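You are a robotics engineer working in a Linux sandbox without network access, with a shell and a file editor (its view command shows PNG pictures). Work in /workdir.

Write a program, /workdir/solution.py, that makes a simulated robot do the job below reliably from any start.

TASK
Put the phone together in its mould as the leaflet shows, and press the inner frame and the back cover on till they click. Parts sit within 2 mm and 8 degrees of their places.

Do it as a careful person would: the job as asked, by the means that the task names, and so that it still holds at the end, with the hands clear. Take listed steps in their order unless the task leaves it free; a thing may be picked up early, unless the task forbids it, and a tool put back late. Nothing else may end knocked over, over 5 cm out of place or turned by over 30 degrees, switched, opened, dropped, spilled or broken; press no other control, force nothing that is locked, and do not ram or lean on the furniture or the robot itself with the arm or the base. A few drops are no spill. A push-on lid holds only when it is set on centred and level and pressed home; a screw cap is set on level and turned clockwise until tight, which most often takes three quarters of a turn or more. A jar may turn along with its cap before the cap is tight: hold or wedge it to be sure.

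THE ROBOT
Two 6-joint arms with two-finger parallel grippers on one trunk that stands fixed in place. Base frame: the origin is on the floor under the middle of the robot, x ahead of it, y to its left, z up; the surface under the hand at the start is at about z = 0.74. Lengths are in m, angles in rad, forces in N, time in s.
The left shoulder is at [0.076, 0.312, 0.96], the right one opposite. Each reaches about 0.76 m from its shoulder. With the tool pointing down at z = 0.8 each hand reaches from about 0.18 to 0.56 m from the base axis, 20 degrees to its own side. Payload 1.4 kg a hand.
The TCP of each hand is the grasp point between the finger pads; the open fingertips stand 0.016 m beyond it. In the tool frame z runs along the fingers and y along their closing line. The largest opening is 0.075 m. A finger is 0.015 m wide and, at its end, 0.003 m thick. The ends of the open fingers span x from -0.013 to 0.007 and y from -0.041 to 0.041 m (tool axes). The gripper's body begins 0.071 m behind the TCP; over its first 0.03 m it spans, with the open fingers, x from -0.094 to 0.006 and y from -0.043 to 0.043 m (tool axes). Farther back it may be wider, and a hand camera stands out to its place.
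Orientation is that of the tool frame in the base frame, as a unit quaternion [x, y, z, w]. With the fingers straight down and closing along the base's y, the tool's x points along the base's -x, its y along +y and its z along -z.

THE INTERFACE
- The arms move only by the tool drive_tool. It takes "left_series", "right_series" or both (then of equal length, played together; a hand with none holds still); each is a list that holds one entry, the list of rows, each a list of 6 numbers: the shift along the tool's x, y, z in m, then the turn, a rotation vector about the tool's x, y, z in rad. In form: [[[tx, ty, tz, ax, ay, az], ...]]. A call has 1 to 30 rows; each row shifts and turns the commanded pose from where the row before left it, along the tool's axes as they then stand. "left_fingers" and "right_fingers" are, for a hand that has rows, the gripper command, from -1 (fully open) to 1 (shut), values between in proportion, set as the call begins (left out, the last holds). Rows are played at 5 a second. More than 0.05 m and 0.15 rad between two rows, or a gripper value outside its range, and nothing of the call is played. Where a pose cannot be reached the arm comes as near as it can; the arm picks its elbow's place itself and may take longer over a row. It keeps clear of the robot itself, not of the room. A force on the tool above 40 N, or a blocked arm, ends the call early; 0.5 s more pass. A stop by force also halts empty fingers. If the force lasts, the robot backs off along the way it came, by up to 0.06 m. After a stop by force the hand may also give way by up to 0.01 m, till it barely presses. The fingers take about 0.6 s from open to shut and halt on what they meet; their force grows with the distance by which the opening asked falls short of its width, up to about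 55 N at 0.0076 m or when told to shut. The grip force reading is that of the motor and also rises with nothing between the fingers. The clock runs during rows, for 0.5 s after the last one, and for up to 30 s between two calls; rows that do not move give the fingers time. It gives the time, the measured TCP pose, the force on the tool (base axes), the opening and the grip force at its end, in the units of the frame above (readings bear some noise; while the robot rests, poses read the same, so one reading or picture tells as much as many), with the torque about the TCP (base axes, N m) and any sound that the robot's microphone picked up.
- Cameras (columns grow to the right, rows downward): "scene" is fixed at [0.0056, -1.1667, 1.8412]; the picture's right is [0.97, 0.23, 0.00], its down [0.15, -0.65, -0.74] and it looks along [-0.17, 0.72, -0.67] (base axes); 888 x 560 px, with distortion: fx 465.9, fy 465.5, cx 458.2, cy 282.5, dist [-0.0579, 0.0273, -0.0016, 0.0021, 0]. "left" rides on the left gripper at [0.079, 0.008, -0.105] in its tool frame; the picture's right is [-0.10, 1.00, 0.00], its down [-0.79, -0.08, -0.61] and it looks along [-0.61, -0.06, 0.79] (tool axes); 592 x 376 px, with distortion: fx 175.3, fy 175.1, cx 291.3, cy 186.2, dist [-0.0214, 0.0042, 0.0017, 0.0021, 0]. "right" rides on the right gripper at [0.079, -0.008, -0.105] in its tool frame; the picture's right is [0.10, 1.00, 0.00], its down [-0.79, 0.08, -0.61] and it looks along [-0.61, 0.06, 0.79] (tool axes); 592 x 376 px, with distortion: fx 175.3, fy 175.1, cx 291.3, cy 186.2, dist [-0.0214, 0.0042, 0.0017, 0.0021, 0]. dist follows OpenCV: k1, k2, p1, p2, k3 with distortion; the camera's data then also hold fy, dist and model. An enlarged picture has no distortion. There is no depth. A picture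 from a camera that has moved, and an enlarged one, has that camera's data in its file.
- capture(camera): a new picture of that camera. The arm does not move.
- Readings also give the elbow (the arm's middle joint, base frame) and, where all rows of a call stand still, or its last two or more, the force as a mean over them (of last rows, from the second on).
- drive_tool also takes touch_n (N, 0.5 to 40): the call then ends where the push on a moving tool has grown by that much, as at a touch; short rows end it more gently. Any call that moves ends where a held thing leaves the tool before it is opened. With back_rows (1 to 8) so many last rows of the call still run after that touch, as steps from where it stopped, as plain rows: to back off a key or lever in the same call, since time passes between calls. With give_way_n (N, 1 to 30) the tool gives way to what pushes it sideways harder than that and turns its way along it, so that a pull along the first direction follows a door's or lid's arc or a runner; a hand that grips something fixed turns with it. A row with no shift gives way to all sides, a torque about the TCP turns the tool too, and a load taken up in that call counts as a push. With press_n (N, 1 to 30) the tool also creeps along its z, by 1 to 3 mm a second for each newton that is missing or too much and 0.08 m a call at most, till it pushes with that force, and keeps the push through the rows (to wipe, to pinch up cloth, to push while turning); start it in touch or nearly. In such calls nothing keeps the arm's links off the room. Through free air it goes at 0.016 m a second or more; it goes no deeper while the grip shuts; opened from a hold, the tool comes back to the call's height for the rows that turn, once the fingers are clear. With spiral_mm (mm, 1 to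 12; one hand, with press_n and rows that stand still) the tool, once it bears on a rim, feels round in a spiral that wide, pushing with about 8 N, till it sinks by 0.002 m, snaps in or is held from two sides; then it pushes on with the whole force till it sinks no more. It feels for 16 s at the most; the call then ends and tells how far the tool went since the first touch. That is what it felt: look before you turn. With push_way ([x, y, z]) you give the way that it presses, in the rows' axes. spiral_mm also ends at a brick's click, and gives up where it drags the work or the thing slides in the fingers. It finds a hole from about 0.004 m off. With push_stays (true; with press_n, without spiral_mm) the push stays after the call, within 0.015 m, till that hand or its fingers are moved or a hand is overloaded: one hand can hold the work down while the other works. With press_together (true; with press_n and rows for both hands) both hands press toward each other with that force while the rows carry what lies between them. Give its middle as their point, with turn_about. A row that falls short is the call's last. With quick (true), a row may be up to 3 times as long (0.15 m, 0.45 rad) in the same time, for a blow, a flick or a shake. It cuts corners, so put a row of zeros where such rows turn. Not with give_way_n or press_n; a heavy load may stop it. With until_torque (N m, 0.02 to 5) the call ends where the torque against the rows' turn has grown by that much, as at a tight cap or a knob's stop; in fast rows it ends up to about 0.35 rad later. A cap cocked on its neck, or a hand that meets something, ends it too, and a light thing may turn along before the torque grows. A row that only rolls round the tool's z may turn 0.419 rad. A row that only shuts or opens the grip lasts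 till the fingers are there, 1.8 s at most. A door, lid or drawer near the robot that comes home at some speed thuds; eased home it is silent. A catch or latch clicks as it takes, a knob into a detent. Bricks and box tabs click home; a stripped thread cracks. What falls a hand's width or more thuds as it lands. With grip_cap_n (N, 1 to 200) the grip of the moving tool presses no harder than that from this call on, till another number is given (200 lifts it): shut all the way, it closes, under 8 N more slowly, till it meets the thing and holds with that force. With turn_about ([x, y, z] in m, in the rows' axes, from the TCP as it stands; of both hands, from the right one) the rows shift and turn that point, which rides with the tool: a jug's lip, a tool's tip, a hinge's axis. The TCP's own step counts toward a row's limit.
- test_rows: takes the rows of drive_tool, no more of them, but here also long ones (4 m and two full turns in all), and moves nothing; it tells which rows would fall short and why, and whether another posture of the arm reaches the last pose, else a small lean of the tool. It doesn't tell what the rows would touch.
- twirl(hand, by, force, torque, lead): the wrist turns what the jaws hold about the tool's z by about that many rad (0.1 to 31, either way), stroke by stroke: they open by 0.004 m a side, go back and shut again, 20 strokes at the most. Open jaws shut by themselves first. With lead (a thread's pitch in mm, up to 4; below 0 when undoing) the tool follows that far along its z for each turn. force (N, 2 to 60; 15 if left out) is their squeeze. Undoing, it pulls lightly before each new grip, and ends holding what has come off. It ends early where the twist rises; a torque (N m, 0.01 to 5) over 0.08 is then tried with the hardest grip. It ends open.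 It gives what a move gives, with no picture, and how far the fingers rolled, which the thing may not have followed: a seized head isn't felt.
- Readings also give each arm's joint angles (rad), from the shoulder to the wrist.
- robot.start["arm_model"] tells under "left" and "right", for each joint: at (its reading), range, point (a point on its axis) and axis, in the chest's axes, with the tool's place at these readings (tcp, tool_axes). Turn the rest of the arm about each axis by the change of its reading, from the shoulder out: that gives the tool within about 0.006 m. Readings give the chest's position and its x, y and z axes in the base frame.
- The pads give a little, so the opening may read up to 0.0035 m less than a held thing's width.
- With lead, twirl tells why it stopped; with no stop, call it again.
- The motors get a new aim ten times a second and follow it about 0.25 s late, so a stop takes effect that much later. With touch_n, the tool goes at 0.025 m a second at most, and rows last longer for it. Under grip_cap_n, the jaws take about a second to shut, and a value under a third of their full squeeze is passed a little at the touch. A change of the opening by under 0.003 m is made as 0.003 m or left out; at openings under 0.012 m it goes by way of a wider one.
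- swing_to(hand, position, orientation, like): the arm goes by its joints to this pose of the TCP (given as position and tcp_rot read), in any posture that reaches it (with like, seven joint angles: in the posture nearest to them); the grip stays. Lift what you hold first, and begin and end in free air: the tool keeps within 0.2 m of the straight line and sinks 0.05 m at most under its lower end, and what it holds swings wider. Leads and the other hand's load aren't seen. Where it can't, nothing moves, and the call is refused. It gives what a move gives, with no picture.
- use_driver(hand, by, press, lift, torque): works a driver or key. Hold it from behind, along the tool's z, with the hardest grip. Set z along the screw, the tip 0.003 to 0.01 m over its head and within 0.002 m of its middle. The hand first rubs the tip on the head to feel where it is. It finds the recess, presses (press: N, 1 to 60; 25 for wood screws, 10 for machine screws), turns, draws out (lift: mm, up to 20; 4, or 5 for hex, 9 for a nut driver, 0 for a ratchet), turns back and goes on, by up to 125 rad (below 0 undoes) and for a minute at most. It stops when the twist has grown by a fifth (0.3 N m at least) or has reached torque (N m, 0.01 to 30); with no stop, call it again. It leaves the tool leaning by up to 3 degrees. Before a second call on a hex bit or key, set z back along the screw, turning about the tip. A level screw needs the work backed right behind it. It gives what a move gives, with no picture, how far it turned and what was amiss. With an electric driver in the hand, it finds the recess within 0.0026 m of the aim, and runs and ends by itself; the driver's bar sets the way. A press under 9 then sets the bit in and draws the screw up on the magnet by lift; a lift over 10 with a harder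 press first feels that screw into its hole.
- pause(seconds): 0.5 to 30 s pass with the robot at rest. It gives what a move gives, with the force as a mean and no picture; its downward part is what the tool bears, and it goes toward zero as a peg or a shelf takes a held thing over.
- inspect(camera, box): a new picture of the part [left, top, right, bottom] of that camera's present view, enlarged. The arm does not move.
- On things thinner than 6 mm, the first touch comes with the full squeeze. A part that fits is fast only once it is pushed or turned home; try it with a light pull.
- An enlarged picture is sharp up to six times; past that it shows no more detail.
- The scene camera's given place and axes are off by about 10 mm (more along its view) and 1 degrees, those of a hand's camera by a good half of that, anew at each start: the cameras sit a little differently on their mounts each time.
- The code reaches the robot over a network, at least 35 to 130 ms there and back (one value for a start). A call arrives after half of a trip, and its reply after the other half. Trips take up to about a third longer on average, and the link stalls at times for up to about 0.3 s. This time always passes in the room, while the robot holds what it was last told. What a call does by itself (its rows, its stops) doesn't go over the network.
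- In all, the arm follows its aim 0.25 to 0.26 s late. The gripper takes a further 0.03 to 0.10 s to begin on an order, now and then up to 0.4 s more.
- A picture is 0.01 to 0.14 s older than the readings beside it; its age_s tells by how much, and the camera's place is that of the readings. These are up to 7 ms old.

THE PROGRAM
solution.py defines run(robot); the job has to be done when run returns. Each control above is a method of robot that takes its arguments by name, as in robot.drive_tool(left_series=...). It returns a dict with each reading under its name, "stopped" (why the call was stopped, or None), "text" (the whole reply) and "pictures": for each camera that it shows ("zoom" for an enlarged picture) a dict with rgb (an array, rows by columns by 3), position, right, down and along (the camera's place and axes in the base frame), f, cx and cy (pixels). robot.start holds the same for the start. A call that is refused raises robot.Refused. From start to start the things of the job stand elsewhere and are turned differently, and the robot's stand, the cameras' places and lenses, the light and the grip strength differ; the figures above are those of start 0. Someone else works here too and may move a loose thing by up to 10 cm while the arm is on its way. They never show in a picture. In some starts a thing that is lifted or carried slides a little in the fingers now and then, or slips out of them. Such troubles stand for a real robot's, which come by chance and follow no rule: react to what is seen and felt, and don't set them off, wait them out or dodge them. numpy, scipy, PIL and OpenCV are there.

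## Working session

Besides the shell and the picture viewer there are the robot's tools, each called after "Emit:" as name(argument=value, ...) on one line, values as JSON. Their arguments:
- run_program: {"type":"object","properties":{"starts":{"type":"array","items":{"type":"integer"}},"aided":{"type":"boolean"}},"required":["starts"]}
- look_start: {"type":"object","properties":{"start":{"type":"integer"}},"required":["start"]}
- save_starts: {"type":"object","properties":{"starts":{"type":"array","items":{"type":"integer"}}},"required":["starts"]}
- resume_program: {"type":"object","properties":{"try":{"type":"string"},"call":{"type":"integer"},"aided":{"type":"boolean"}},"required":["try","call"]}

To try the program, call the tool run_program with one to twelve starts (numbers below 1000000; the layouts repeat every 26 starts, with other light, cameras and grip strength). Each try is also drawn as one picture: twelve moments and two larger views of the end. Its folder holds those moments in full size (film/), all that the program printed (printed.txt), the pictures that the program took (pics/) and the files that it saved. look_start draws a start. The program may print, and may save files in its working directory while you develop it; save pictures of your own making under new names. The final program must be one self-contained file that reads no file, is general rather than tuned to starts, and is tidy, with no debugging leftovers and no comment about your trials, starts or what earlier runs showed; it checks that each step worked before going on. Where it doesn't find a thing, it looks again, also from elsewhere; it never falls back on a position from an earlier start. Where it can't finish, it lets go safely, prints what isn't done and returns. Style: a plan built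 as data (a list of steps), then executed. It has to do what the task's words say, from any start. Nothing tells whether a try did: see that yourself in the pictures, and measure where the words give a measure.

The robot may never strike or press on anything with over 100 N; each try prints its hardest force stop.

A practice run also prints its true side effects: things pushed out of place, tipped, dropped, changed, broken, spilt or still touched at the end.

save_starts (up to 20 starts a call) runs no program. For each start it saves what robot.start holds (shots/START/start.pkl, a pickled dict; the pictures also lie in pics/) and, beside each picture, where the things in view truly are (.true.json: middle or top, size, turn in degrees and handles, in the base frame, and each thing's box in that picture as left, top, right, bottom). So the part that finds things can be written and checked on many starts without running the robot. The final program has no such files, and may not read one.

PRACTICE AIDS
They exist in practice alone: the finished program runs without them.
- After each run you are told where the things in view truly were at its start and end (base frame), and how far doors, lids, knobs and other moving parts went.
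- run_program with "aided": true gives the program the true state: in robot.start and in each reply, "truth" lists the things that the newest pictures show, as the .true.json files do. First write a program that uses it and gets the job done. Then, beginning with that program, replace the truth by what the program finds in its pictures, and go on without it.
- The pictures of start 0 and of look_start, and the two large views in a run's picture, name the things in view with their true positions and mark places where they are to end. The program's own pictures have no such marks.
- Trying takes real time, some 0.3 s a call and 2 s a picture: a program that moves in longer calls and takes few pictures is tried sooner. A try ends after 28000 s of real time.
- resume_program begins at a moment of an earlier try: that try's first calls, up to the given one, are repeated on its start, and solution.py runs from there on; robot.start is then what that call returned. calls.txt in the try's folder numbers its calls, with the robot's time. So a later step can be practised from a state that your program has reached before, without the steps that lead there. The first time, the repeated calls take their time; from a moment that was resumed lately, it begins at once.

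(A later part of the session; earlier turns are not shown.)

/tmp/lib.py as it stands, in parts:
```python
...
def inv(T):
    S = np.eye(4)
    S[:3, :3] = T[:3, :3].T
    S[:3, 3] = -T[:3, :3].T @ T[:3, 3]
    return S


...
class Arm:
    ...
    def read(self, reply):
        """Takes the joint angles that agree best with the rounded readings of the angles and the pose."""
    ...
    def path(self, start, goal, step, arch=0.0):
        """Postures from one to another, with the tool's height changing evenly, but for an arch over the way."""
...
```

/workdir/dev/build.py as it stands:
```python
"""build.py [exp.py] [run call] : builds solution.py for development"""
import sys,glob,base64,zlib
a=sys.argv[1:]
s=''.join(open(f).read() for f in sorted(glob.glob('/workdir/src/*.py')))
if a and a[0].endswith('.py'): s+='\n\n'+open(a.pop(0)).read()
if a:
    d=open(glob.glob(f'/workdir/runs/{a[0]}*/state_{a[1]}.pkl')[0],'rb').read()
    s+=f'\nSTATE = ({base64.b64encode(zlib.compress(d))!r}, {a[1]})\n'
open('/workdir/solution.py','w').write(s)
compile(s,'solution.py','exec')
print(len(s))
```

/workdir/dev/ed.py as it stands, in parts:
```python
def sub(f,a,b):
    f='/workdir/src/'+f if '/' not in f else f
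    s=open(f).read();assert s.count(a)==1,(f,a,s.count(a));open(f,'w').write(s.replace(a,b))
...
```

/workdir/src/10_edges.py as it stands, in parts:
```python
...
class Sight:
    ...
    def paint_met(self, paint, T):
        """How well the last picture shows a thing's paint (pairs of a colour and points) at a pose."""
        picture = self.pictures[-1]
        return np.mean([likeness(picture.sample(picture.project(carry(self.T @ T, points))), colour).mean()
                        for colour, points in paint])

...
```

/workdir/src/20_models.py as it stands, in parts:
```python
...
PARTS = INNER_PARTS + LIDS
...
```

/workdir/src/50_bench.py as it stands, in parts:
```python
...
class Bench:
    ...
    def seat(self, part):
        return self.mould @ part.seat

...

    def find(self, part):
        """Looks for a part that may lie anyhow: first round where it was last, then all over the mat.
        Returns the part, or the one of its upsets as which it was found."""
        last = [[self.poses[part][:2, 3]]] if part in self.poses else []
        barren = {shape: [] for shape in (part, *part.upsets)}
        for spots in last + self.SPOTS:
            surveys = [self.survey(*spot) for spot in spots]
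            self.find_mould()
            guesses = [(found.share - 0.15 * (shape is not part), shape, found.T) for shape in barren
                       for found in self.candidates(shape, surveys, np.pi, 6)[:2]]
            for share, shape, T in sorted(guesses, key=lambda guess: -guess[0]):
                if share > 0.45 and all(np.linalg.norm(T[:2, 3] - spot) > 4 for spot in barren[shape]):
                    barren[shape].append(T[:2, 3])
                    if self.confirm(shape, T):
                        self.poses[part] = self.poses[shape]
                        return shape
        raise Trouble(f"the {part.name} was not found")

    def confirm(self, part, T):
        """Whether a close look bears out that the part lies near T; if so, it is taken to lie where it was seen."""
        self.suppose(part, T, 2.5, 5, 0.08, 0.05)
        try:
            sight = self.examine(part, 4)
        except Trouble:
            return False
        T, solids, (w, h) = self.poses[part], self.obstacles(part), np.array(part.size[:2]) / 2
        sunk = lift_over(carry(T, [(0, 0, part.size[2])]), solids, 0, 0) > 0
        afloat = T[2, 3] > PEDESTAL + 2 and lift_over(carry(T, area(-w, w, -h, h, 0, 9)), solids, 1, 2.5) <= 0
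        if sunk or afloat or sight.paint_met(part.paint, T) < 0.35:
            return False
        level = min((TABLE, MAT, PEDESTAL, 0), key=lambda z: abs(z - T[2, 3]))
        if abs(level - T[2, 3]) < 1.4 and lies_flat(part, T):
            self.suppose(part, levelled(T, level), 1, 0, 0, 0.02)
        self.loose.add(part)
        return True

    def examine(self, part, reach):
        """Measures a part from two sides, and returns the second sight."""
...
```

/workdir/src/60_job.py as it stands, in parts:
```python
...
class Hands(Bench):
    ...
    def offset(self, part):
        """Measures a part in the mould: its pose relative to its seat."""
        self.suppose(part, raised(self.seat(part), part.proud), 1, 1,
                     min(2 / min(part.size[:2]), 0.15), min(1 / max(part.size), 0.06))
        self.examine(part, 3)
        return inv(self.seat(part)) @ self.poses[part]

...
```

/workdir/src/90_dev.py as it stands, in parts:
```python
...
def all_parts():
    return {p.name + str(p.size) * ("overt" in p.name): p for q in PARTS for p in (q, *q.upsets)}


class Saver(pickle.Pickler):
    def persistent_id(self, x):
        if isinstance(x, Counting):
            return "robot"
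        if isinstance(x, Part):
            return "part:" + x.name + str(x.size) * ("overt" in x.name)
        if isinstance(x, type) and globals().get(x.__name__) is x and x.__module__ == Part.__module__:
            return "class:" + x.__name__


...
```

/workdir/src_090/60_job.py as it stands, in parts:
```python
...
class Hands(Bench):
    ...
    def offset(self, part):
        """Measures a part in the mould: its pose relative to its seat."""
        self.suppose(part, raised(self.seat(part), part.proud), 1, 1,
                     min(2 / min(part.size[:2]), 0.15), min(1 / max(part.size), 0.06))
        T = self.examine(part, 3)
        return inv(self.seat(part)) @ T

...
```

```bash
cd /workdir && cp -r src src_flip && cp src_090/20_models.py src_090/60_job.py src/ && python3 - <<'EOF'
import sys,re; sys.path.insert(0,'dev')
from ed import sub
old=open('src_090/50_bench.py').read(); new=open('src/50_bench.py').read()
f=lambda s: s[s.index('    def find(self, part):'):s.index('    def confirm(')]
open('src/50_bench.py','w').write(new.replace(f(new),f(old)))
sub('50_bench.py','f"the {part.name} was not found")','f"the {part.name} was not found lying face up")')
sub('50_bench.py','sight.paint_met(part.paint, T) < 0.35','sight.paint_met(part.paint, T) < 0.33')
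sub('60_job.py','''        T = self.examine(part, 3)
        return inv(self.seat(part)) @ T''','''        self.examine(part, 3)
        return inv(self.seat(part)) @ self.poses[part]''')
sub('90_dev.py','''{p.name + str(p.size) * ("overt" in p.name): p for q in PARTS for p in (q, *q.upsets)}''','{p.name: p for p in PARTS}')
sub('90_dev.py',''' + str(x.size) * ("overt" in x.name)''','')
EOF
diff -r src src_090; cat src/[0-6]*.py > /tmp/lib.py; awk 'length>120' /tmp/lib.py; wc /tmp/lib.py; python3 -m pyflakes /tmp/lib.py 2>&1 | head; sed -n 1,100p src/10_edges.py
```

```text
diff -r src/10_edges.py src_090/10_edges.py
301,306d300
<     def paint_met(self, paint, T):
<         """How well the last picture shows a thing's paint (pairs of a colour and points) at a pose."""
<         picture = self.pictures[-1]
<         return np.mean([likeness(picture.sample(picture.project(carry(self.T @ T, points))), colour).mean()
<                         for colour, points in paint])
< 
325,326c319,320
<         """The few level poses at height z, within reach of middle, in which a model's edges and its paint are best
<         met, the best first. scale (px/mm) sets how nearly they have to be met."""
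---
>         """The few level poses at height z, within reach of middle, in which a model's edges and its paint (pairs of
>         a colour and points) are best met, the best first. scale (px/mm) sets how nearly they have to be met."""
diff -r src/50_bench.py src_090/50_bench.py
358c358
<         raise Trouble(f"the {part.name} was not found lying face up")
---
>         raise Trouble(f"the {part.name} was not found")
364c364
<             sight = self.examine(part, 4)
---
>             T = self.examine(part, 4)
367,370c367,371
<         T, solids, (w, h) = self.poses[part], self.obstacles(part), np.array(part.size[:2]) / 2
<         sunk = lift_over(carry(T, [(0, 0, part.size[2])]), solids, 0, 0) > 0
<         afloat = T[2, 3] > PEDESTAL + 2 and lift_over(carry(T, area(-w, w, -h, h, 0, 9)), solids, 1, 2.5) <= 0
<         if sunk or afloat or sight.paint_met(part.paint, T) < 0.33:
---
>         w, h = np.array(part.size[:2]) / 2
>         sunk = lift_over(carry(T, [part.top]), GROUND + placed(WALLS, self.mould) + self.part_solids(part), 0, 0) > 0
>         underside = carry(T, area(-w, w, -h, h, 0, 9))
>         afloat = T[2, 3] > PEDESTAL + 2 and lift_over(underside, self.obstacles(part), 1, 2.5) <= 0
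>         if sunk or afloat:
379c380
<         """Measures a part from two sides, and returns the second sight."""
---
>         """Measures a part from two sides."""
396c397,398
<         return self.look(target=part, reach=reach / 2)
---
>         self.look(target=part, reach=reach / 2)
>         return self.poses[part]
diff -r src/60_job.py src_090/60_job.py
213,214c213,214
<         self.examine(part, 3)
<         return inv(self.seat(part)) @ self.poses[part]
---
>         T = self.examine(part, 3)
>         return inv(self.seat(part)) @ T
diff -r src/90_dev.py src_090/90_dev.py
126,132d125
< @around(Sight, "paint_met")
< def _(call, self, *a):
<     v = call()
<     note("     paint", float(v))
<     return v
< 
< 
152c145
< def _(call, self, force):
---
> def _(call, self, forces):
288c281
< NOW, TRUTH = [0], {}
---
> NOW = [0]
308,309d300
<             if "truth" in reply:
<                 TRUTH.update({t["name"]: t for t in reply["truth"]})
317c308
<     return {p.name: p for p in PARTS}
---
>     return {p.name: p for p in INNER_PARTS + [FRAME, COVER]}
 1803 11013 87735 /tmp/lib.py
python3.13: No module named pyflakes

# ---------------------------------------------------------------- edge models

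# How the colour changes on leaving a shape, as weights of red, green and blue.
# ANY takes any change, and STROKE is the middle of a thin white line.
DARK, BRIGHT, WARM, COOL, RED, GREEN, ANY, STROKE = range(8)
CUES = np.array([[1, 1, 1], [-1, -1, -1], [-1.8, 0, 1.5], [1.8, 0, -1.5], [-1.5, 1.5, 1], [1, -2, 1.5], [0, 0, 0],
                 [3, 2, 0]], np.float32) / 3


@dataclass
class Edges:
    """Samples along outlines. Each has three corners of its cross-section, of which the
    outermost as seen from the camera makes the edge."""
    corners: np.ndarray
    normals: np.ndarray
    tangents: np.ndarray
    cues: np.ndarray

    def __add__(self, other):
        return Edges(*(np.concatenate(pair) for pair in zip(vars(self).values(), vars(other).values())))

    def __getitem__(self, keep):
        return Edges(*(column[keep] for column in vars(self).values()))

    @property
    def radius(self):
        return np.linalg.norm(self.corners[:, 0, :2], axis=1).max()

    def thinned(self, count):
        return self[np.unique(np.linspace(0, len(self.cues) - 1, count).astype(int))]

    def moved(self, T):
        return Edges(carry(T, self.corners), self.normals @ T[:3, :3].T, self.tangents @ T[:3, :3].T, self.cues)

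    def seen_from(self, eye):
        outward = np.einsum("nkc,nc->nk", unit(self.corners - eye), self.normals)
        return self.corners[np.arange(len(outward)), outward.argmax(1)]


def edges(points, normals, section, cue):
    """section: (outward offset, height) of the corners of the outline's cross-section."""
    section = np.array((list(section) * 3)[:3], float)
    normals = np.c_[normals, np.zeros(len(normals))]
    corners = np.c_[points, np.zeros(len(points))][:, None] + normals[:, None] * section[None, :, :1]
    corners[..., 2] = section[:, 1]
    return Edges(corners, normals, np.cross(normals, (0, 0, 1)), np.full(len(points), cue))


def line(a, b, normal, section, cue, step=1.5):
    count = max(2, int(np.hypot(b[0] - a[0], b[1] - a[1]) / step) + 1)
    return edges(np.linspace(a, b, count), np.tile(normal, (count, 1)), section, cue)


def rect(x, y, w, h, section, cue, trim=0.8, step=1.5, sides="NSEW", hole=False):
    found = []
    for side in sides:
        n = np.array({"N": (0, 1), "S": (0, -1), "E": (1, 0), "W": (-1, 0)}[side], float)
        middle = np.array([x, y]) + n * (w / 2, h / 2)
        half = np.abs(n[::-1]) * (w / 2 - trim, h / 2 - trim)
        found.append(line(middle - half, middle + half, -n if hole else n, section, cue, step))
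    return join(found)


def patch(x0, x1, y0, y1, section, cue, trim=0.8, step=1.2, sides="NSEW"):
    return rect((x0 + x1) / 2, (y0 + y1) / 2, x1 - x0, y1 - y0, section, cue, trim, step, sides)


def disc(x, y, diameter, section, cue, count=20):
    a = np.arange(count) * 2 * np.pi / count
    normals = np.c_[np.cos(a), np.sin(a)]
    return edges((x, y) + normals * diameter / 2, normals, section, cue)


def ridge(a, b, normal, count):
    """A dark edge in space from a to b, without its very ends."""
    points = np.linspace(a, b, count + 2)[1:-1]
    tangent = unit(np.subtract(b, a))
    normal = unit(normal - tangent * (tangent @ normal))
    return Edges(np.stack([points] * 3, 1), np.tile(normal, (count, 1)), np.tile(tangent, (count, 1)),
                 np.full(count, DARK))


def join(items):
    items = list(items)
    return sum(items[1:], items[0])


def area(x0, x1, y0, y1, z, count=4):
    return np.array([(x, y, z) for x in np.linspace(x0, x1, count) for y in np.linspace(y0, y1, count)])


def ring(w, h, z, count=5):
    points = area(-w / 2, w / 2, -h / 2, h / 2, z, count)
    return points[np.isclose(np.abs(points[:, :2]), (w / 2, h / 2)).any(1)]


def block(x, y, w, h, z0, z1):
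    """A box as half-spaces: rows (n, d) with n . p + d <= 0 inside."""
    return np.array([[1, 0, 0, -x - w / 2], [-1, 0, 0, x - w / 2], [0, 1, 0, -y - h / 2],
```

```bash
cd /workdir && sed 's/ok=pic.shows(q,1)&~hidden(q,np.zeros(3),l\[.solids.\])/ok=np.ones(len(q),bool)/' dev/paintstat.py > /tmp/ps.py && python3 /tmp/ps.py 090 087 080 069 | cut -c1-220
```

```text
logic board 104 mean pct [0.44 0.48 0.57 0.76] min [0.36 0.38 0.46 0.68] share [0.84 0.9  0.96 0.99] [(0.44, '087_start379', 14), (0.45, '080_start344', 13)]
charging board 129 mean pct [0.15 0.36 0.5  0.78] min [0.04 0.05 0.21 0.71] share [0.55 0.58 0.7  0.89] [(0.15, '080_start352', 53), (0.36, '080_start352', 145)]
large camera 98 mean pct [0.38 0.47 0.55 0.88] min [0.29 0.35 0.41 0.82] share [0.71 0.83 0.89 0.98] [(0.38, '080_start347', 41), (0.46, '090_start386', 32)]
small camera 107 mean pct [0.44 0.49 0.56 0.83] min [0.36 0.37 0.43 0.74] share [0.55 0.65 0.81 0.95] [(0.44, '090_start375', 57), (0.48, '090_start386', 42)]
earpiece 132 mean pct [0.43 0.47 0.62 0.88] min [0.18 0.25 0.43 0.83] share [0.57 0.58 0.71 1.  ] [(0.43, '087_start370', 65), (0.44, '090_start364', 66)]
selfie camera 126 mean pct [0.04 0.05 0.56 0.84] min [0.03 0.04 0.33 0.78] share [0.55 0.57 0.67 0.92] [(0.04, '080_start357', 74), (0.04, '080_start357', 63)]
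motor 98 mean pct [0.61 0.75 0.82 0.92] min [0.61 0.75 0.82 0.92] share [0.69 0.72 0.79 0.94] [(0.61, '069_start328', 75), (0.74, '080_start362', 76)]
loudspeaker 260 mean pct [0.44 0.52 0.67 0.93] min [0.25 0.35 0.52 0.91] share [0.78 0.98 1.   1.  ] [(0.44, '069_start328', 85), (0.46, '090_start369', 95)]
battery 275 mean pct [0.53 0.59 0.68 0.79] min [0.28 0.45 0.59 0.75] share [0.6  0.7  0.77 0.92] [(0.53, '087_start367', 100), (0.57, '080_start341', 89)]
inner frame 212 mean pct [0.61 0.71 0.8  0.88] min [0.41 0.57 0.74 0.82] share [0.69 0.82 0.87 0.96] [(0.61, '069_start328', 115), (0.66, '087_start368', 123)]
back cover 199 mean pct [0.63 0.69 0.79 0.87] min [0.54 0.64 0.71 0.83] share [0.57 0.75 0.8  0.94] [(0.63, '080_start341', 128), (0.66, '080_start355', 125)]
```

```bash
cd /workdir && python3 dev/build.py && cp -r src src_093
```

```text
99069
```

Emit:
run_program(starts=[390,392,394,396,398,400,402,404,406,408,410,412])

```text
start 390: the program ran to its end; ended at 961 s after 632 calls; force stops 0; side effects: none; picture: runs/093_start390/film.png
truly, at the start (base frame, m): green logic board middle [0.388, -0.065, 0.752], turned -87.0 degrees; yellow charging board middle [0.388, 0.225, 0.752], turned -94.0 degrees; large rear camera middle [0.448, -0.055, 0.753], turned -84.0 degrees; small rear camera middle [0.448, -0.115, 0.753], turned -92.0 degrees; earpiece middle [0.363, -0.12, 0.752], turned -94.0 degrees; loudspeaker middle [0.388, 0.285, 0.752], turned -84.0 degrees; slim battery middle [0.551, 0.085, 0.752], turned -87.0 degrees; dark blue inner frame middle [0.548, 0.233, 0.752], turned -90.0 degrees; orange back cover middle [0.548, -0.063, 0.752], turned -90.0 degrees; stripped phone chassis middle [0.443,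 0.085, 0.755], turned -90.0 degrees; aluminium phone mould middle [0.443, 0.085, 0.753], turned -90.0 degrees; blue parts mat middle [0.463, 0.085, 0.745], turned -90.0 degrees; phone leaflet middle [0.743, -0.023, 0.873], turned -82.0 degrees
truly, at the end (base frame, m): green logic board middle [0.432, 0.039, 0.757], turned -90.0 degrees; yellow charging board middle [0.46, 0.143, 0.758], turned -90.0 degrees; large rear camera middle [0.464, 0.021, 0.758], turned -90.0 degrees; small rear camera middle [0.465, 0.039, 0.758], turned -90.0 degrees; earpiece middle [0.423, 0.017, 0.757], turned -90.0 degrees; loudspeaker middle [0.422, 0.143, 0.758], turned -90.0 degrees; slim battery middle [0.444, 0.092, 0.758], turned -90.0 degrees; dark blue inner frame middle [0.444, 0.085, 0.759], turned -90.0 degrees; orange back cover middle [0.444, 0.085, 0.763], turned -90.0 degrees; red phone middle [0.651, -0.56, 0.807], turned -90.0 degrees
The phone is put together.

start 392: the program ran to its end; ended at 1128 s after 698 calls; force stops 0; side effects: none; picture: runs/093_start392/film.png
truly, at the start (base frame, m): green logic board middle [0.388, -0.015, 0.752], turned -87.0 degrees; yellow charging board middle [0.388, 0.275, 0.752], turned -94.0 degrees; large rear camera middle [0.448, -0.005, 0.753], turned -84.0 degrees; small rear camera middle [0.448, -0.065, 0.753], turned -92.0 degrees; earpiece middle [0.363, -0.07, 0.752], turned -94.0 degrees; loudspeaker middle [0.388, 0.335, 0.752], turned -84.0 degrees; slim battery middle [0.551, 0.135, 0.752], turned -87.0 degrees; dark blue inner frame middle [0.548, 0.283, 0.752], turned -90.0 degrees; orange back cover middle [0.548, -0.013, 0.752], turned -90.0 degrees; stripped phone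 chassis middle [0.443, 0.135, 0.755], turned -90.0 degrees; aluminium phone mould middle [0.443, 0.135, 0.753], turned -90.0 degrees; blue parts mat middle [0.463, 0.135, 0.745], turned -90.0 degrees
truly, at the end (base frame, m): green logic board middle [0.432, 0.09, 0.757], turned -90.0 degrees; yellow charging board middle [0.46, 0.193, 0.758], turned -90.0 degrees; large rear camera middle [0.464, 0.071, 0.758], turned -90.0 degrees; earpiece middle [0.422, 0.067, 0.757], turned -90.0 degrees; loudspeaker middle [0.422, 0.194, 0.758], turned -90.0 degrees; slim battery middle [0.443, 0.143, 0.758], turned -90.0 degrees; dark blue inner frame middle [0.443, 0.135, 0.759], turned -90.0 degrees; orange back cover middle [0.443, 0.135, 0.763], turned -90.0 degrees; stripped phone chassis middle [0.443, 0.135, 0.755], turned -90.0 degrees; aluminium phone mould middle [0.443, 0.135, 0.753], turned -90.0 degrees; red phone middle [0.651, -0.51, 0.807], turned -90.0 degrees; blue parts mat middle [0.463, 0.135, 0.745], turned -90.0 degrees
The phone is put together.

start 394: the program ran to its end; ended at 942 s after 651 calls; force stops 0; side effects: none; picture: runs/093_start394/film.png
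truly, at the start (base frame, m): green logic board middle [0.338, -0.215, 0.752], turned -87.0 degrees; yellow charging board middle [0.338, 0.075, 0.752], turned -94.0 degrees; large rear camera middle [0.398, -0.205, 0.753], turned -84.0 degrees; small rear camera middle [0.398, -0.265, 0.753], turned -92.0 degrees; tiny selfie camera middle [0.353, -0.27, 0.752], turned -87.0 degrees; earpiece middle [0.313, -0.27, 0.752], turned -94.0 degrees; loudspeaker middle [0.338, 0.135, 0.752], turned -84.0 degrees; vibration motor middle [0.398, 0.075, 0.752], turned -92.0 degrees; slim battery middle [0.501, -0.065, 0.752], turned -87.0 degrees; dark blue inner frame middle [0.498, 0.083, 0.752], turned -90.0 degrees; orange back cover middle [0.498, -0.213, 0.752], turned -90.0 degrees; stripped phone chassis middle [0.393, -0.065, 0.755], turned -90.0 degrees; aluminium phone mould middle [0.393, -0.065, 0.753], turned -90.0 degrees; blue parts mat middle [0.413, -0.065, 0.745], turned -90.0 degrees
truly, at the end (base frame, m): yellow charging board middle [0.41, -0.006, 0.758], turned -89.0 degrees; large rear camera middle [0.415, -0.128, 0.758], turned -90.0 degrees; loudspeaker middle [0.372, -0.006, 0.758], turned -90.0 degrees; vibration motor middle [0.389, -0.006, 0.757], turned -94.0 degrees; slim battery middle [0.393, -0.057, 0.758], turned -90.0 degrees; dark blue inner frame middle [0.393, -0.065, 0.759], turned -90.0 degrees; orange back cover middle [0.393, -0.065, 0.763], turned -90.0 degrees
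The phone is put together.

start 396: the program ran to its end; ended at 943 s after 620 calls; force stops 0; side effects: none; picture: runs/093_start396/film.png
truly, at the start (base frame, m): green logic board middle [0.438, -0.065, 0.752], turned -87.0 degrees; yellow charging board middle [0.438, 0.225, 0.752], turned -94.0 degrees; large rear camera middle [0.498, -0.055, 0.753], turned -84.0 degrees; small rear camera middle [0.498, -0.115, 0.753], turned -92.0 degrees; earpiece middle [0.413, -0.12, 0.752], turned -94.0 degrees; loudspeaker middle [0.438, 0.285, 0.752], turned -84.0 degrees; slim battery middle [0.601, 0.085, 0.752], turned -87.0 degrees; dark blue inner frame middle [0.598, 0.233, 0.752], turned -90.0 degrees; orange back cover middle [0.598, -0.063, 0.752], turned -90.0 degrees; stripped phone chassis middle [0.493, 0.085, 0.755], turned -90.0 degrees; aluminium phone mould middle [0.493, 0.085, 0.753], turned -90.0 degrees; blue parts mat middle [0.513, 0.085, 0.745], turned -90.0 degrees
truly, at the end (base frame, m): green logic board middle [0.481, 0.04, 0.757], turned -91.0 degrees; yellow charging board middle [0.509, 0.144, 0.758], turned -90.0 degrees; large rear camera middle [0.513, 0.021, 0.758], turned -90.0 degrees; small rear camera middle [0.513, 0.04, 0.758], turned -90.0 degrees; earpiece middle [0.471, 0.018, 0.757], turned -90.0 degrees; loudspeaker middle [0.471, 0.144, 0.758], turned -90.0 degrees; slim battery middle [0.493, 0.093, 0.758], turned -90.0 degrees; dark blue inner frame middle [0.492, 0.085, 0.759], turned -90.0 degrees; orange back cover middle [0.492, 0.085, 0.763], turned -90.0 degrees
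The phone is put together.

start 398: the program ran to its end; ended at 1060 s after 689 calls; force stops 0; side effects: none; picture: runs/093_start398/film.png
truly, at the start (base frame, m): green logic board middle [0.338, -0.165, 0.752], turned -87.0 degrees; yellow charging board middle [0.338, 0.125, 0.752], turned -94.0 degrees; large rear camera middle [0.398, -0.155, 0.753], turned -84.0 degrees; small rear camera middle [0.398, -0.215, 0.753], turned -92.0 degrees; tiny selfie camera middle [0.353, -0.22, 0.752], turned -87.0 degrees; earpiece middle [0.313, -0.22, 0.752], turned -94.0 degrees; loudspeaker middle [0.338, 0.185, 0.752], turned -84.0 degrees; vibration motor middle [0.398, 0.125, 0.752], turned -92.0 degrees; slim battery middle [0.501, -0.015, 0.752], turned -87.0 degrees; dark blue inner frame middle [0.498, 0.133, 0.752], turned -90.0 degrees; orange back cover middle [0.498, -0.163, 0.752], turned -90.0 degrees; stripped phone chassis middle [0.393, -0.015, 0.755], turned -90.0 degrees; aluminium phone mould middle [0.393, -0.015, 0.753], turned -90.0 degrees; blue parts mat middle [0.413, -0.015, 0.745], turned -90.0 degrees
truly, at the end (base frame, m): green logic board middle [0.381, -0.061, 0.757], turned -90.0 degrees; yellow charging board middle [0.409, 0.043, 0.758], turned -90.0 degrees; large rear camera middle [0.413, -0.079, 0.758], turned -90.0 degrees; small rear camera middle [0.414, -0.061, 0.758], turned -90.0 degrees; earpiece middle [0.371, -0.083, 0.757], turned -91.0 degrees; loudspeaker middle [0.372, 0.043, 0.758], turned -90.0 degrees; slim battery middle [0.393, -0.008, 0.758], turned -90.0 degrees; dark blue inner frame middle [0.393, -0.016, 0.759], turned -90.0 degrees; orange back cover middle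 [0.393, -0.016, 0.763], turned -90.0 degrees; red phone middle [0.601, -0.66, 0.807], turned -90.0 degrees
The phone is put together.

start 400: the program ran to its end; ended at 1110 s after 730 calls; force stops 0; side effects: none; picture: runs/093_start400/film.png
truly, at the start (base frame, m): green logic board middle [0.388, -0.115, 0.752], turned -87.0 degrees; yellow charging board middle [0.388, 0.175, 0.752], turned -94.0 degrees; large rear camera middle [0.448, -0.105, 0.753], turned -84.0 degrees; small rear camera middle [0.448, -0.165, 0.753], turned -92.0 degrees; earpiece middle [0.363, -0.17, 0.752], turned -94.0 degrees; loudspeaker middle [0.388, 0.235, 0.752], turned -84.0 degrees; vibration motor middle [0.448, 0.175, 0.752], turned -92.0 degrees; slim battery middle [0.551, 0.035, 0.752], turned -87.0 degrees; dark blue inner frame middle [0.548, 0.183, 0.752], turned -90.0 degrees; orange back cover middle [0.548, -0.113, 0.752], turned -90.0 degrees; stripped phone chassis middle [0.443, 0.035, 0.755], turned -90.0 degrees; aluminium phone mould middle [0.443, 0.035, 0.753], turned -90.0 degrees; blue parts mat middle [0.463, 0.035, 0.745], turned -90.0 degrees; phone leaflet middle [0.733, -0.017, 0.873], turned -91.0 degrees
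truly, at the end (base frame, m): green logic board middle [0.431, -0.01, 0.757], turned -90.0 degrees; yellow charging board middle [0.459, 0.094, 0.758], turned -91.0 degrees; large rear camera middle [0.462, -0.029, 0.758], turned -90.0 degrees; small rear camera middle [0.462, -0.01, 0.758], turned -90.0 degrees; earpiece middle [0.421, -0.033, 0.757], turned -90.0 degrees; loudspeaker middle [0.421, 0.094, 0.758], turned -90.0 degrees; slim battery middle [0.442, 0.043, 0.758], turned -90.0 degrees; dark blue inner frame middle [0.442, 0.035, 0.759], turned -90.0 degrees; orange back cover middle [0.442, 0.035, 0.763], turned -90.0 degrees
Trouble: the charging board is not where it was
The phone is put together.

start 402: the program ran to its end; ended at 965 s after 663 calls; force stops 0; side effects: none; picture: runs/093_start402/film.png
truly, at the start (base frame, m): green logic board middle [0.497, 0.193, 0.752], turned -42.0 degrees; yellow charging board middle [0.292, 0.398, 0.752], turned -49.0 degrees; large rear camera middle [0.532, 0.243, 0.753], turned -39.0 degrees; loudspeaker middle [0.25, 0.441, 0.752], turned -39.0 degrees; vibration motor middle [0.334, 0.441, 0.752], turned -47.0 degrees; slim battery middle [0.506, 0.414, 0.752], turned -42.0 degrees; dark blue inner frame middle [0.4, 0.517, 0.752], turned -45.0 degrees; orange back cover middle [0.609, 0.308, 0.752], turned -45.0 degrees; stripped phone chassis middle [0.43, 0.338, 0.755], turned -45.0 degrees; aluminium phone mould middle [0.43, 0.338, 0.753], turned -45.0 degrees; blue parts mat middle [0.444, 0.352, 0.745], turned -45.0 degrees
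truly, at the end (base frame, m): green logic board middle [0.454, 0.298, 0.757], turned -45.0 degrees; yellow charging board middle [0.4, 0.391, 0.758], turned -45.0 degrees; large rear camera middle [0.49, 0.308, 0.758], turned -45.0 degrees; loudspeaker middle [0.373, 0.364, 0.758], turned -45.0 degrees; vibration motor middle [0.385, 0.376, 0.757], turned -50.0 degrees; dark blue inner frame middle [0.43, 0.338, 0.759], turned -45.0 degrees; orange back cover middle [0.43, 0.338, 0.763], turned -45.0 degrees; stripped phone chassis middle [0.43, 0.338, 0.755], turned -45.0 degrees; aluminium phone mould middle [0.43, 0.338, 0.753], turned -45.0 degrees; blue parts mat middle [0.444, 0.352, 0.745], turned -45.0 degrees
Trouble: the earpiece does not lie in its place
Trouble: there is no way to take the earpiece
The phone is put together.

start 404: the program ran to its end; ended at 1160 s after 712 calls; force stops 0; side effects: none; picture: runs/093_start404/film.png
truly, at the start (base frame, m): green logic board middle [0.438, -0.165, 0.752], turned -87.0 degrees; yellow charging board middle [0.438, 0.125, 0.752], turned -94.0 degrees; large rear camera middle [0.498, -0.155, 0.753], turned -84.0 degrees; small rear camera middle [0.498, -0.215, 0.753], turned -92.0 degrees; earpiece middle [0.413, -0.22, 0.752], turned -94.0 degrees; loudspeaker middle [0.438, 0.185, 0.752], turned -84.0 degrees; slim battery middle [0.601, -0.015, 0.752], turned -87.0 degrees; dark blue inner frame middle [0.598, 0.133, 0.752], turned -90.0 degrees; orange back cover middle [0.598, -0.163, 0.752], turned -90.0 degrees; stripped phone chassis middle [0.493, -0.015, 0.755], turned -90.0 degrees; aluminium phone mould middle [0.493, -0.015, 0.753], turned -90.0 degrees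; blue parts mat middle [0.513, -0.015, 0.745], turned -90.0 degrees
truly, at the end (base frame, m): green logic board middle [0.482, -0.06, 0.757], turned -90.0 degrees; yellow charging board middle [0.51, 0.044, 0.758], turned -90.0 degrees; large rear camera middle [0.514, -0.078, 0.758], turned -90.0 degrees; small rear camera middle [0.514, -0.06, 0.758], turned -89.0 degrees; earpiece middle [0.472, -0.082, 0.757], turned -90.0 degrees; loudspeaker middle [0.472, 0.044, 0.758], turned -90.0 degrees; slim battery middle [0.493, -0.007, 0.758], turned -90.0 degrees; dark blue inner frame middle [0.493, -0.015, 0.759], turned -90.0 degrees; orange back cover middle [0.493, -0.015, 0.763], turned -91.0 degrees
The phone is put together.

start 406: the program ran to its end; ended at 1571 s after 895 calls; force stops 0; side effects: none; picture: runs/093_start406/film.png
truly, at the start (base frame, m): green logic board middle [0.438, -0.165, 0.752], turned -87.0 degrees; yellow charging board middle [0.438, 0.125, 0.752], turned -94.0 degrees; large rear camera middle [0.498, -0.155, 0.753], turned -84.0 degrees; small rear camera middle [0.498, -0.215, 0.753], turned -92.0 degrees; earpiece middle [0.413, -0.22, 0.752], turned -94.0 degrees; loudspeaker middle [0.438, 0.185, 0.752], turned -84.0 degrees; slim battery middle [0.601, -0.015, 0.752], turned -87.0 degrees; dark blue inner frame middle [0.598, 0.133, 0.752], turned -90.0 degrees; orange back cover middle [0.598, -0.163, 0.752], turned -90.0 degrees; stripped phone chassis middle [0.493, -0.015, 0.755], turned -90.0 degrees; aluminium phone mould middle [0.493, -0.015, 0.753], turned -90.0 degrees; blue parts mat middle [0.513, -0.015, 0.745], turned -90.0 degrees
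truly, at the end (base frame, m): green logic board middle [0.482, -0.061, 0.757], turned -90.0 degrees; yellow charging board middle [0.51, 0.043, 0.758], turned -90.0 degrees; large rear camera middle [0.514, -0.079, 0.758], turned -90.0 degrees; earpiece middle [0.472, -0.083, 0.757], turned -90.0 degrees; loudspeaker middle [0.472, 0.044, 0.758], turned -90.0 degrees; slim battery middle [0.493, -0.007, 0.758], turned -90.0 degrees; dark blue inner frame middle [0.493, -0.015, 0.759], turned -90.0 degrees; orange back cover middle [0.493, -0.015, 0.763], turned -90.0 degrees
Trouble: the fingers have a poor hold on the battery
Trouble: the fingers have a poor hold on the battery
The phone is put together.

start 408: the program ran to its end; ended at 1067 s after 809 calls; force stops 0; side effects: none; picture: runs/093_start408/film.png
truly, at the start (base frame, m): green logic board middle [0.438, -0.015, 0.752], turned -87.0 degrees; yellow charging board middle [0.438, 0.275, 0.752], turned -94.0 degrees; large rear camera middle [0.498, -0.005, 0.753], turned -84.0 degrees; small rear camera middle [0.498, -0.065, 0.753], turned -92.0 degrees; earpiece middle [0.413, -0.07, 0.752], turned -94.0 degrees; loudspeaker middle [0.438, 0.335, 0.752], turned -84.0 degrees; slim battery middle [0.601, 0.135, 0.752], turned -87.0 degrees; dark blue inner frame middle [0.598, 0.283, 0.752], turned -90.0 degrees; orange back cover middle [0.598, -0.013, 0.752], turned -90.0 degrees
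truly, at the end (base frame, m): green logic board middle [0.482, 0.09, 0.757], turned -90.0 degrees; yellow charging board middle [0.51, 0.194, 0.758], turned -90.0 degrees; large rear camera middle [0.505, 0.071, 0.76], turned -90.0 degrees; earpiece middle [0.413, -0.07, 0.752], turned -94.0 degrees; loudspeaker middle [0.438, 0.335, 0.752], turned -84.0 degrees; slim battery middle [0.601, 0.135, 0.752], turned -87.0 degrees; dark blue inner frame middle [0.598, 0.283, 0.752], turned -90.0 degrees; orange back cover middle [0.598, -0.013, 0.752], turned -90.0 degrees; stripped phone chassis middle [0.493, 0.135, 0.755], turned -90.0 degrees; aluminium phone mould middle [0.493, 0.135, 0.753], turned -90.0 degrees
Trouble: the large camera is not where it was
Trouble: the large camera was not found lying face up
Trouble: the large camera is not where it was
Trouble: the fingers did not shut on the large camera
Trouble: the large camera was not found lying face up
Trouble: there is no way to take the large camera
Trouble: the large camera was not found lying face up
Trouble: there is no way to take the large camera
Trouble: the large camera was not found lying face up
Not done: lay the large camera in; lay the small camera in; lay the earpiece in; lay the selfie camera in; lay the motor in; lay the loudspeaker in; lay the battery in; check the parts at the camera end; check the other parts; nudge the loudspeaker clear of the frame's corner; lay the inner frame on; press the inner frame on; lay the back cover on; press the back cover on; take the hands away

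start 410: the program ran to its end; ended at 1150 s after 725 calls; force stops 0; side effects: none; picture: runs/093_start410/film.png
truly, at the start (base frame, m): green logic board middle [0.438, -0.115, 0.752], turned -87.0 degrees; yellow charging board middle [0.438, 0.175, 0.752], turned -94.0 degrees; large rear camera middle [0.498, -0.105, 0.753], turned -84.0 degrees; small rear camera middle [0.498, -0.165, 0.753], turned -92.0 degrees; earpiece middle [0.413, -0.17, 0.752], turned -94.0 degrees; loudspeaker middle [0.438, 0.235, 0.752], turned -84.0 degrees; slim battery middle [0.601, 0.035, 0.752], turned -87.0 degrees; dark blue inner frame middle [0.598, 0.183, 0.752], turned -90.0 degrees; orange back cover middle [0.598, -0.113, 0.752], turned -90.0 degrees; stripped phone chassis middle [0.493, 0.035, 0.755], turned -90.0 degrees; aluminium phone mould middle [0.493, 0.035, 0.753], turned -90.0 degrees; blue parts mat middle [0.513, 0.035, 0.745], turned -90.0 degrees
truly, at the end (base frame, m): green logic board middle [0.482, -0.01, 0.757], turned -90.0 degrees; yellow charging board middle [0.51, 0.094, 0.758], turned -90.0 degrees; large rear camera middle [0.514, -0.029, 0.758], turned -90.0 degrees; earpiece middle [0.472, -0.033, 0.757], turned -90.0 degrees; loudspeaker middle [0.472, 0.094, 0.758], turned -90.0 degrees; slim battery middle [0.493, 0.043, 0.758], turned -90.0 degrees; dark blue inner frame middle [0.493, 0.035, 0.759], turned -90.0 degrees; orange back cover middle [0.493, 0.035, 0.763], turned -90.0 degrees
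Trouble: the fingers have a poor hold on the inner frame
The phone is put together.

start 412: the program ran to its end; ended at 981 s after 654 calls; force stops 0; side effects: none; picture: runs/093_start412/film.png
truly, at the start (base frame, m): green logic board middle [0.388, -0.165, 0.752], turned -87.0 degrees; yellow charging board middle [0.388, 0.125, 0.752], turned -94.0 degrees; large rear camera middle [0.448, -0.155, 0.753], turned -84.0 degrees; small rear camera middle [0.448, -0.215, 0.753], turned -92.0 degrees; earpiece middle [0.363, -0.22, 0.752], turned -94.0 degrees; loudspeaker middle [0.388, 0.185, 0.752], turned -84.0 degrees; slim battery middle [0.551, -0.015, 0.752], turned -87.0 degrees; dark blue inner frame middle [0.548, 0.133, 0.752], turned -90.0 degrees; orange back cover middle [0.548, -0.163, 0.752], turned -90.0 degrees; stripped phone chassis middle [0.443, -0.015, 0.755], turned -90.0 degrees; aluminium phone mould middle [0.443, -0.015, 0.753], turned -90.0 degrees; blue parts mat middle [0.463, -0.015, 0.745], turned -90.0 degrees
truly, at the end (base frame, m): green logic board middle [0.432, -0.059, 0.757], turned -90.0 degrees; yellow charging board middle [0.46, 0.044, 0.758], turned -90.0 degrees; large rear camera middle [0.464, -0.078, 0.758], turned -90.0 degrees; small rear camera middle [0.464, -0.06, 0.758], turned -90.0 degrees; earpiece middle [0.422, -0.082, 0.757], turned -90.0 degrees; loudspeaker middle [0.422, 0.044, 0.758], turned -90.0 degrees; slim battery middle [0.443, -0.007, 0.758], turned -90.0 degrees; dark blue inner frame middle [0.443, -0.015, 0.759], turned -90.0 degrees; orange back cover middle [0.443, -0.015, 0.763], turned -90.0 degrees
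The phone is put together.
```

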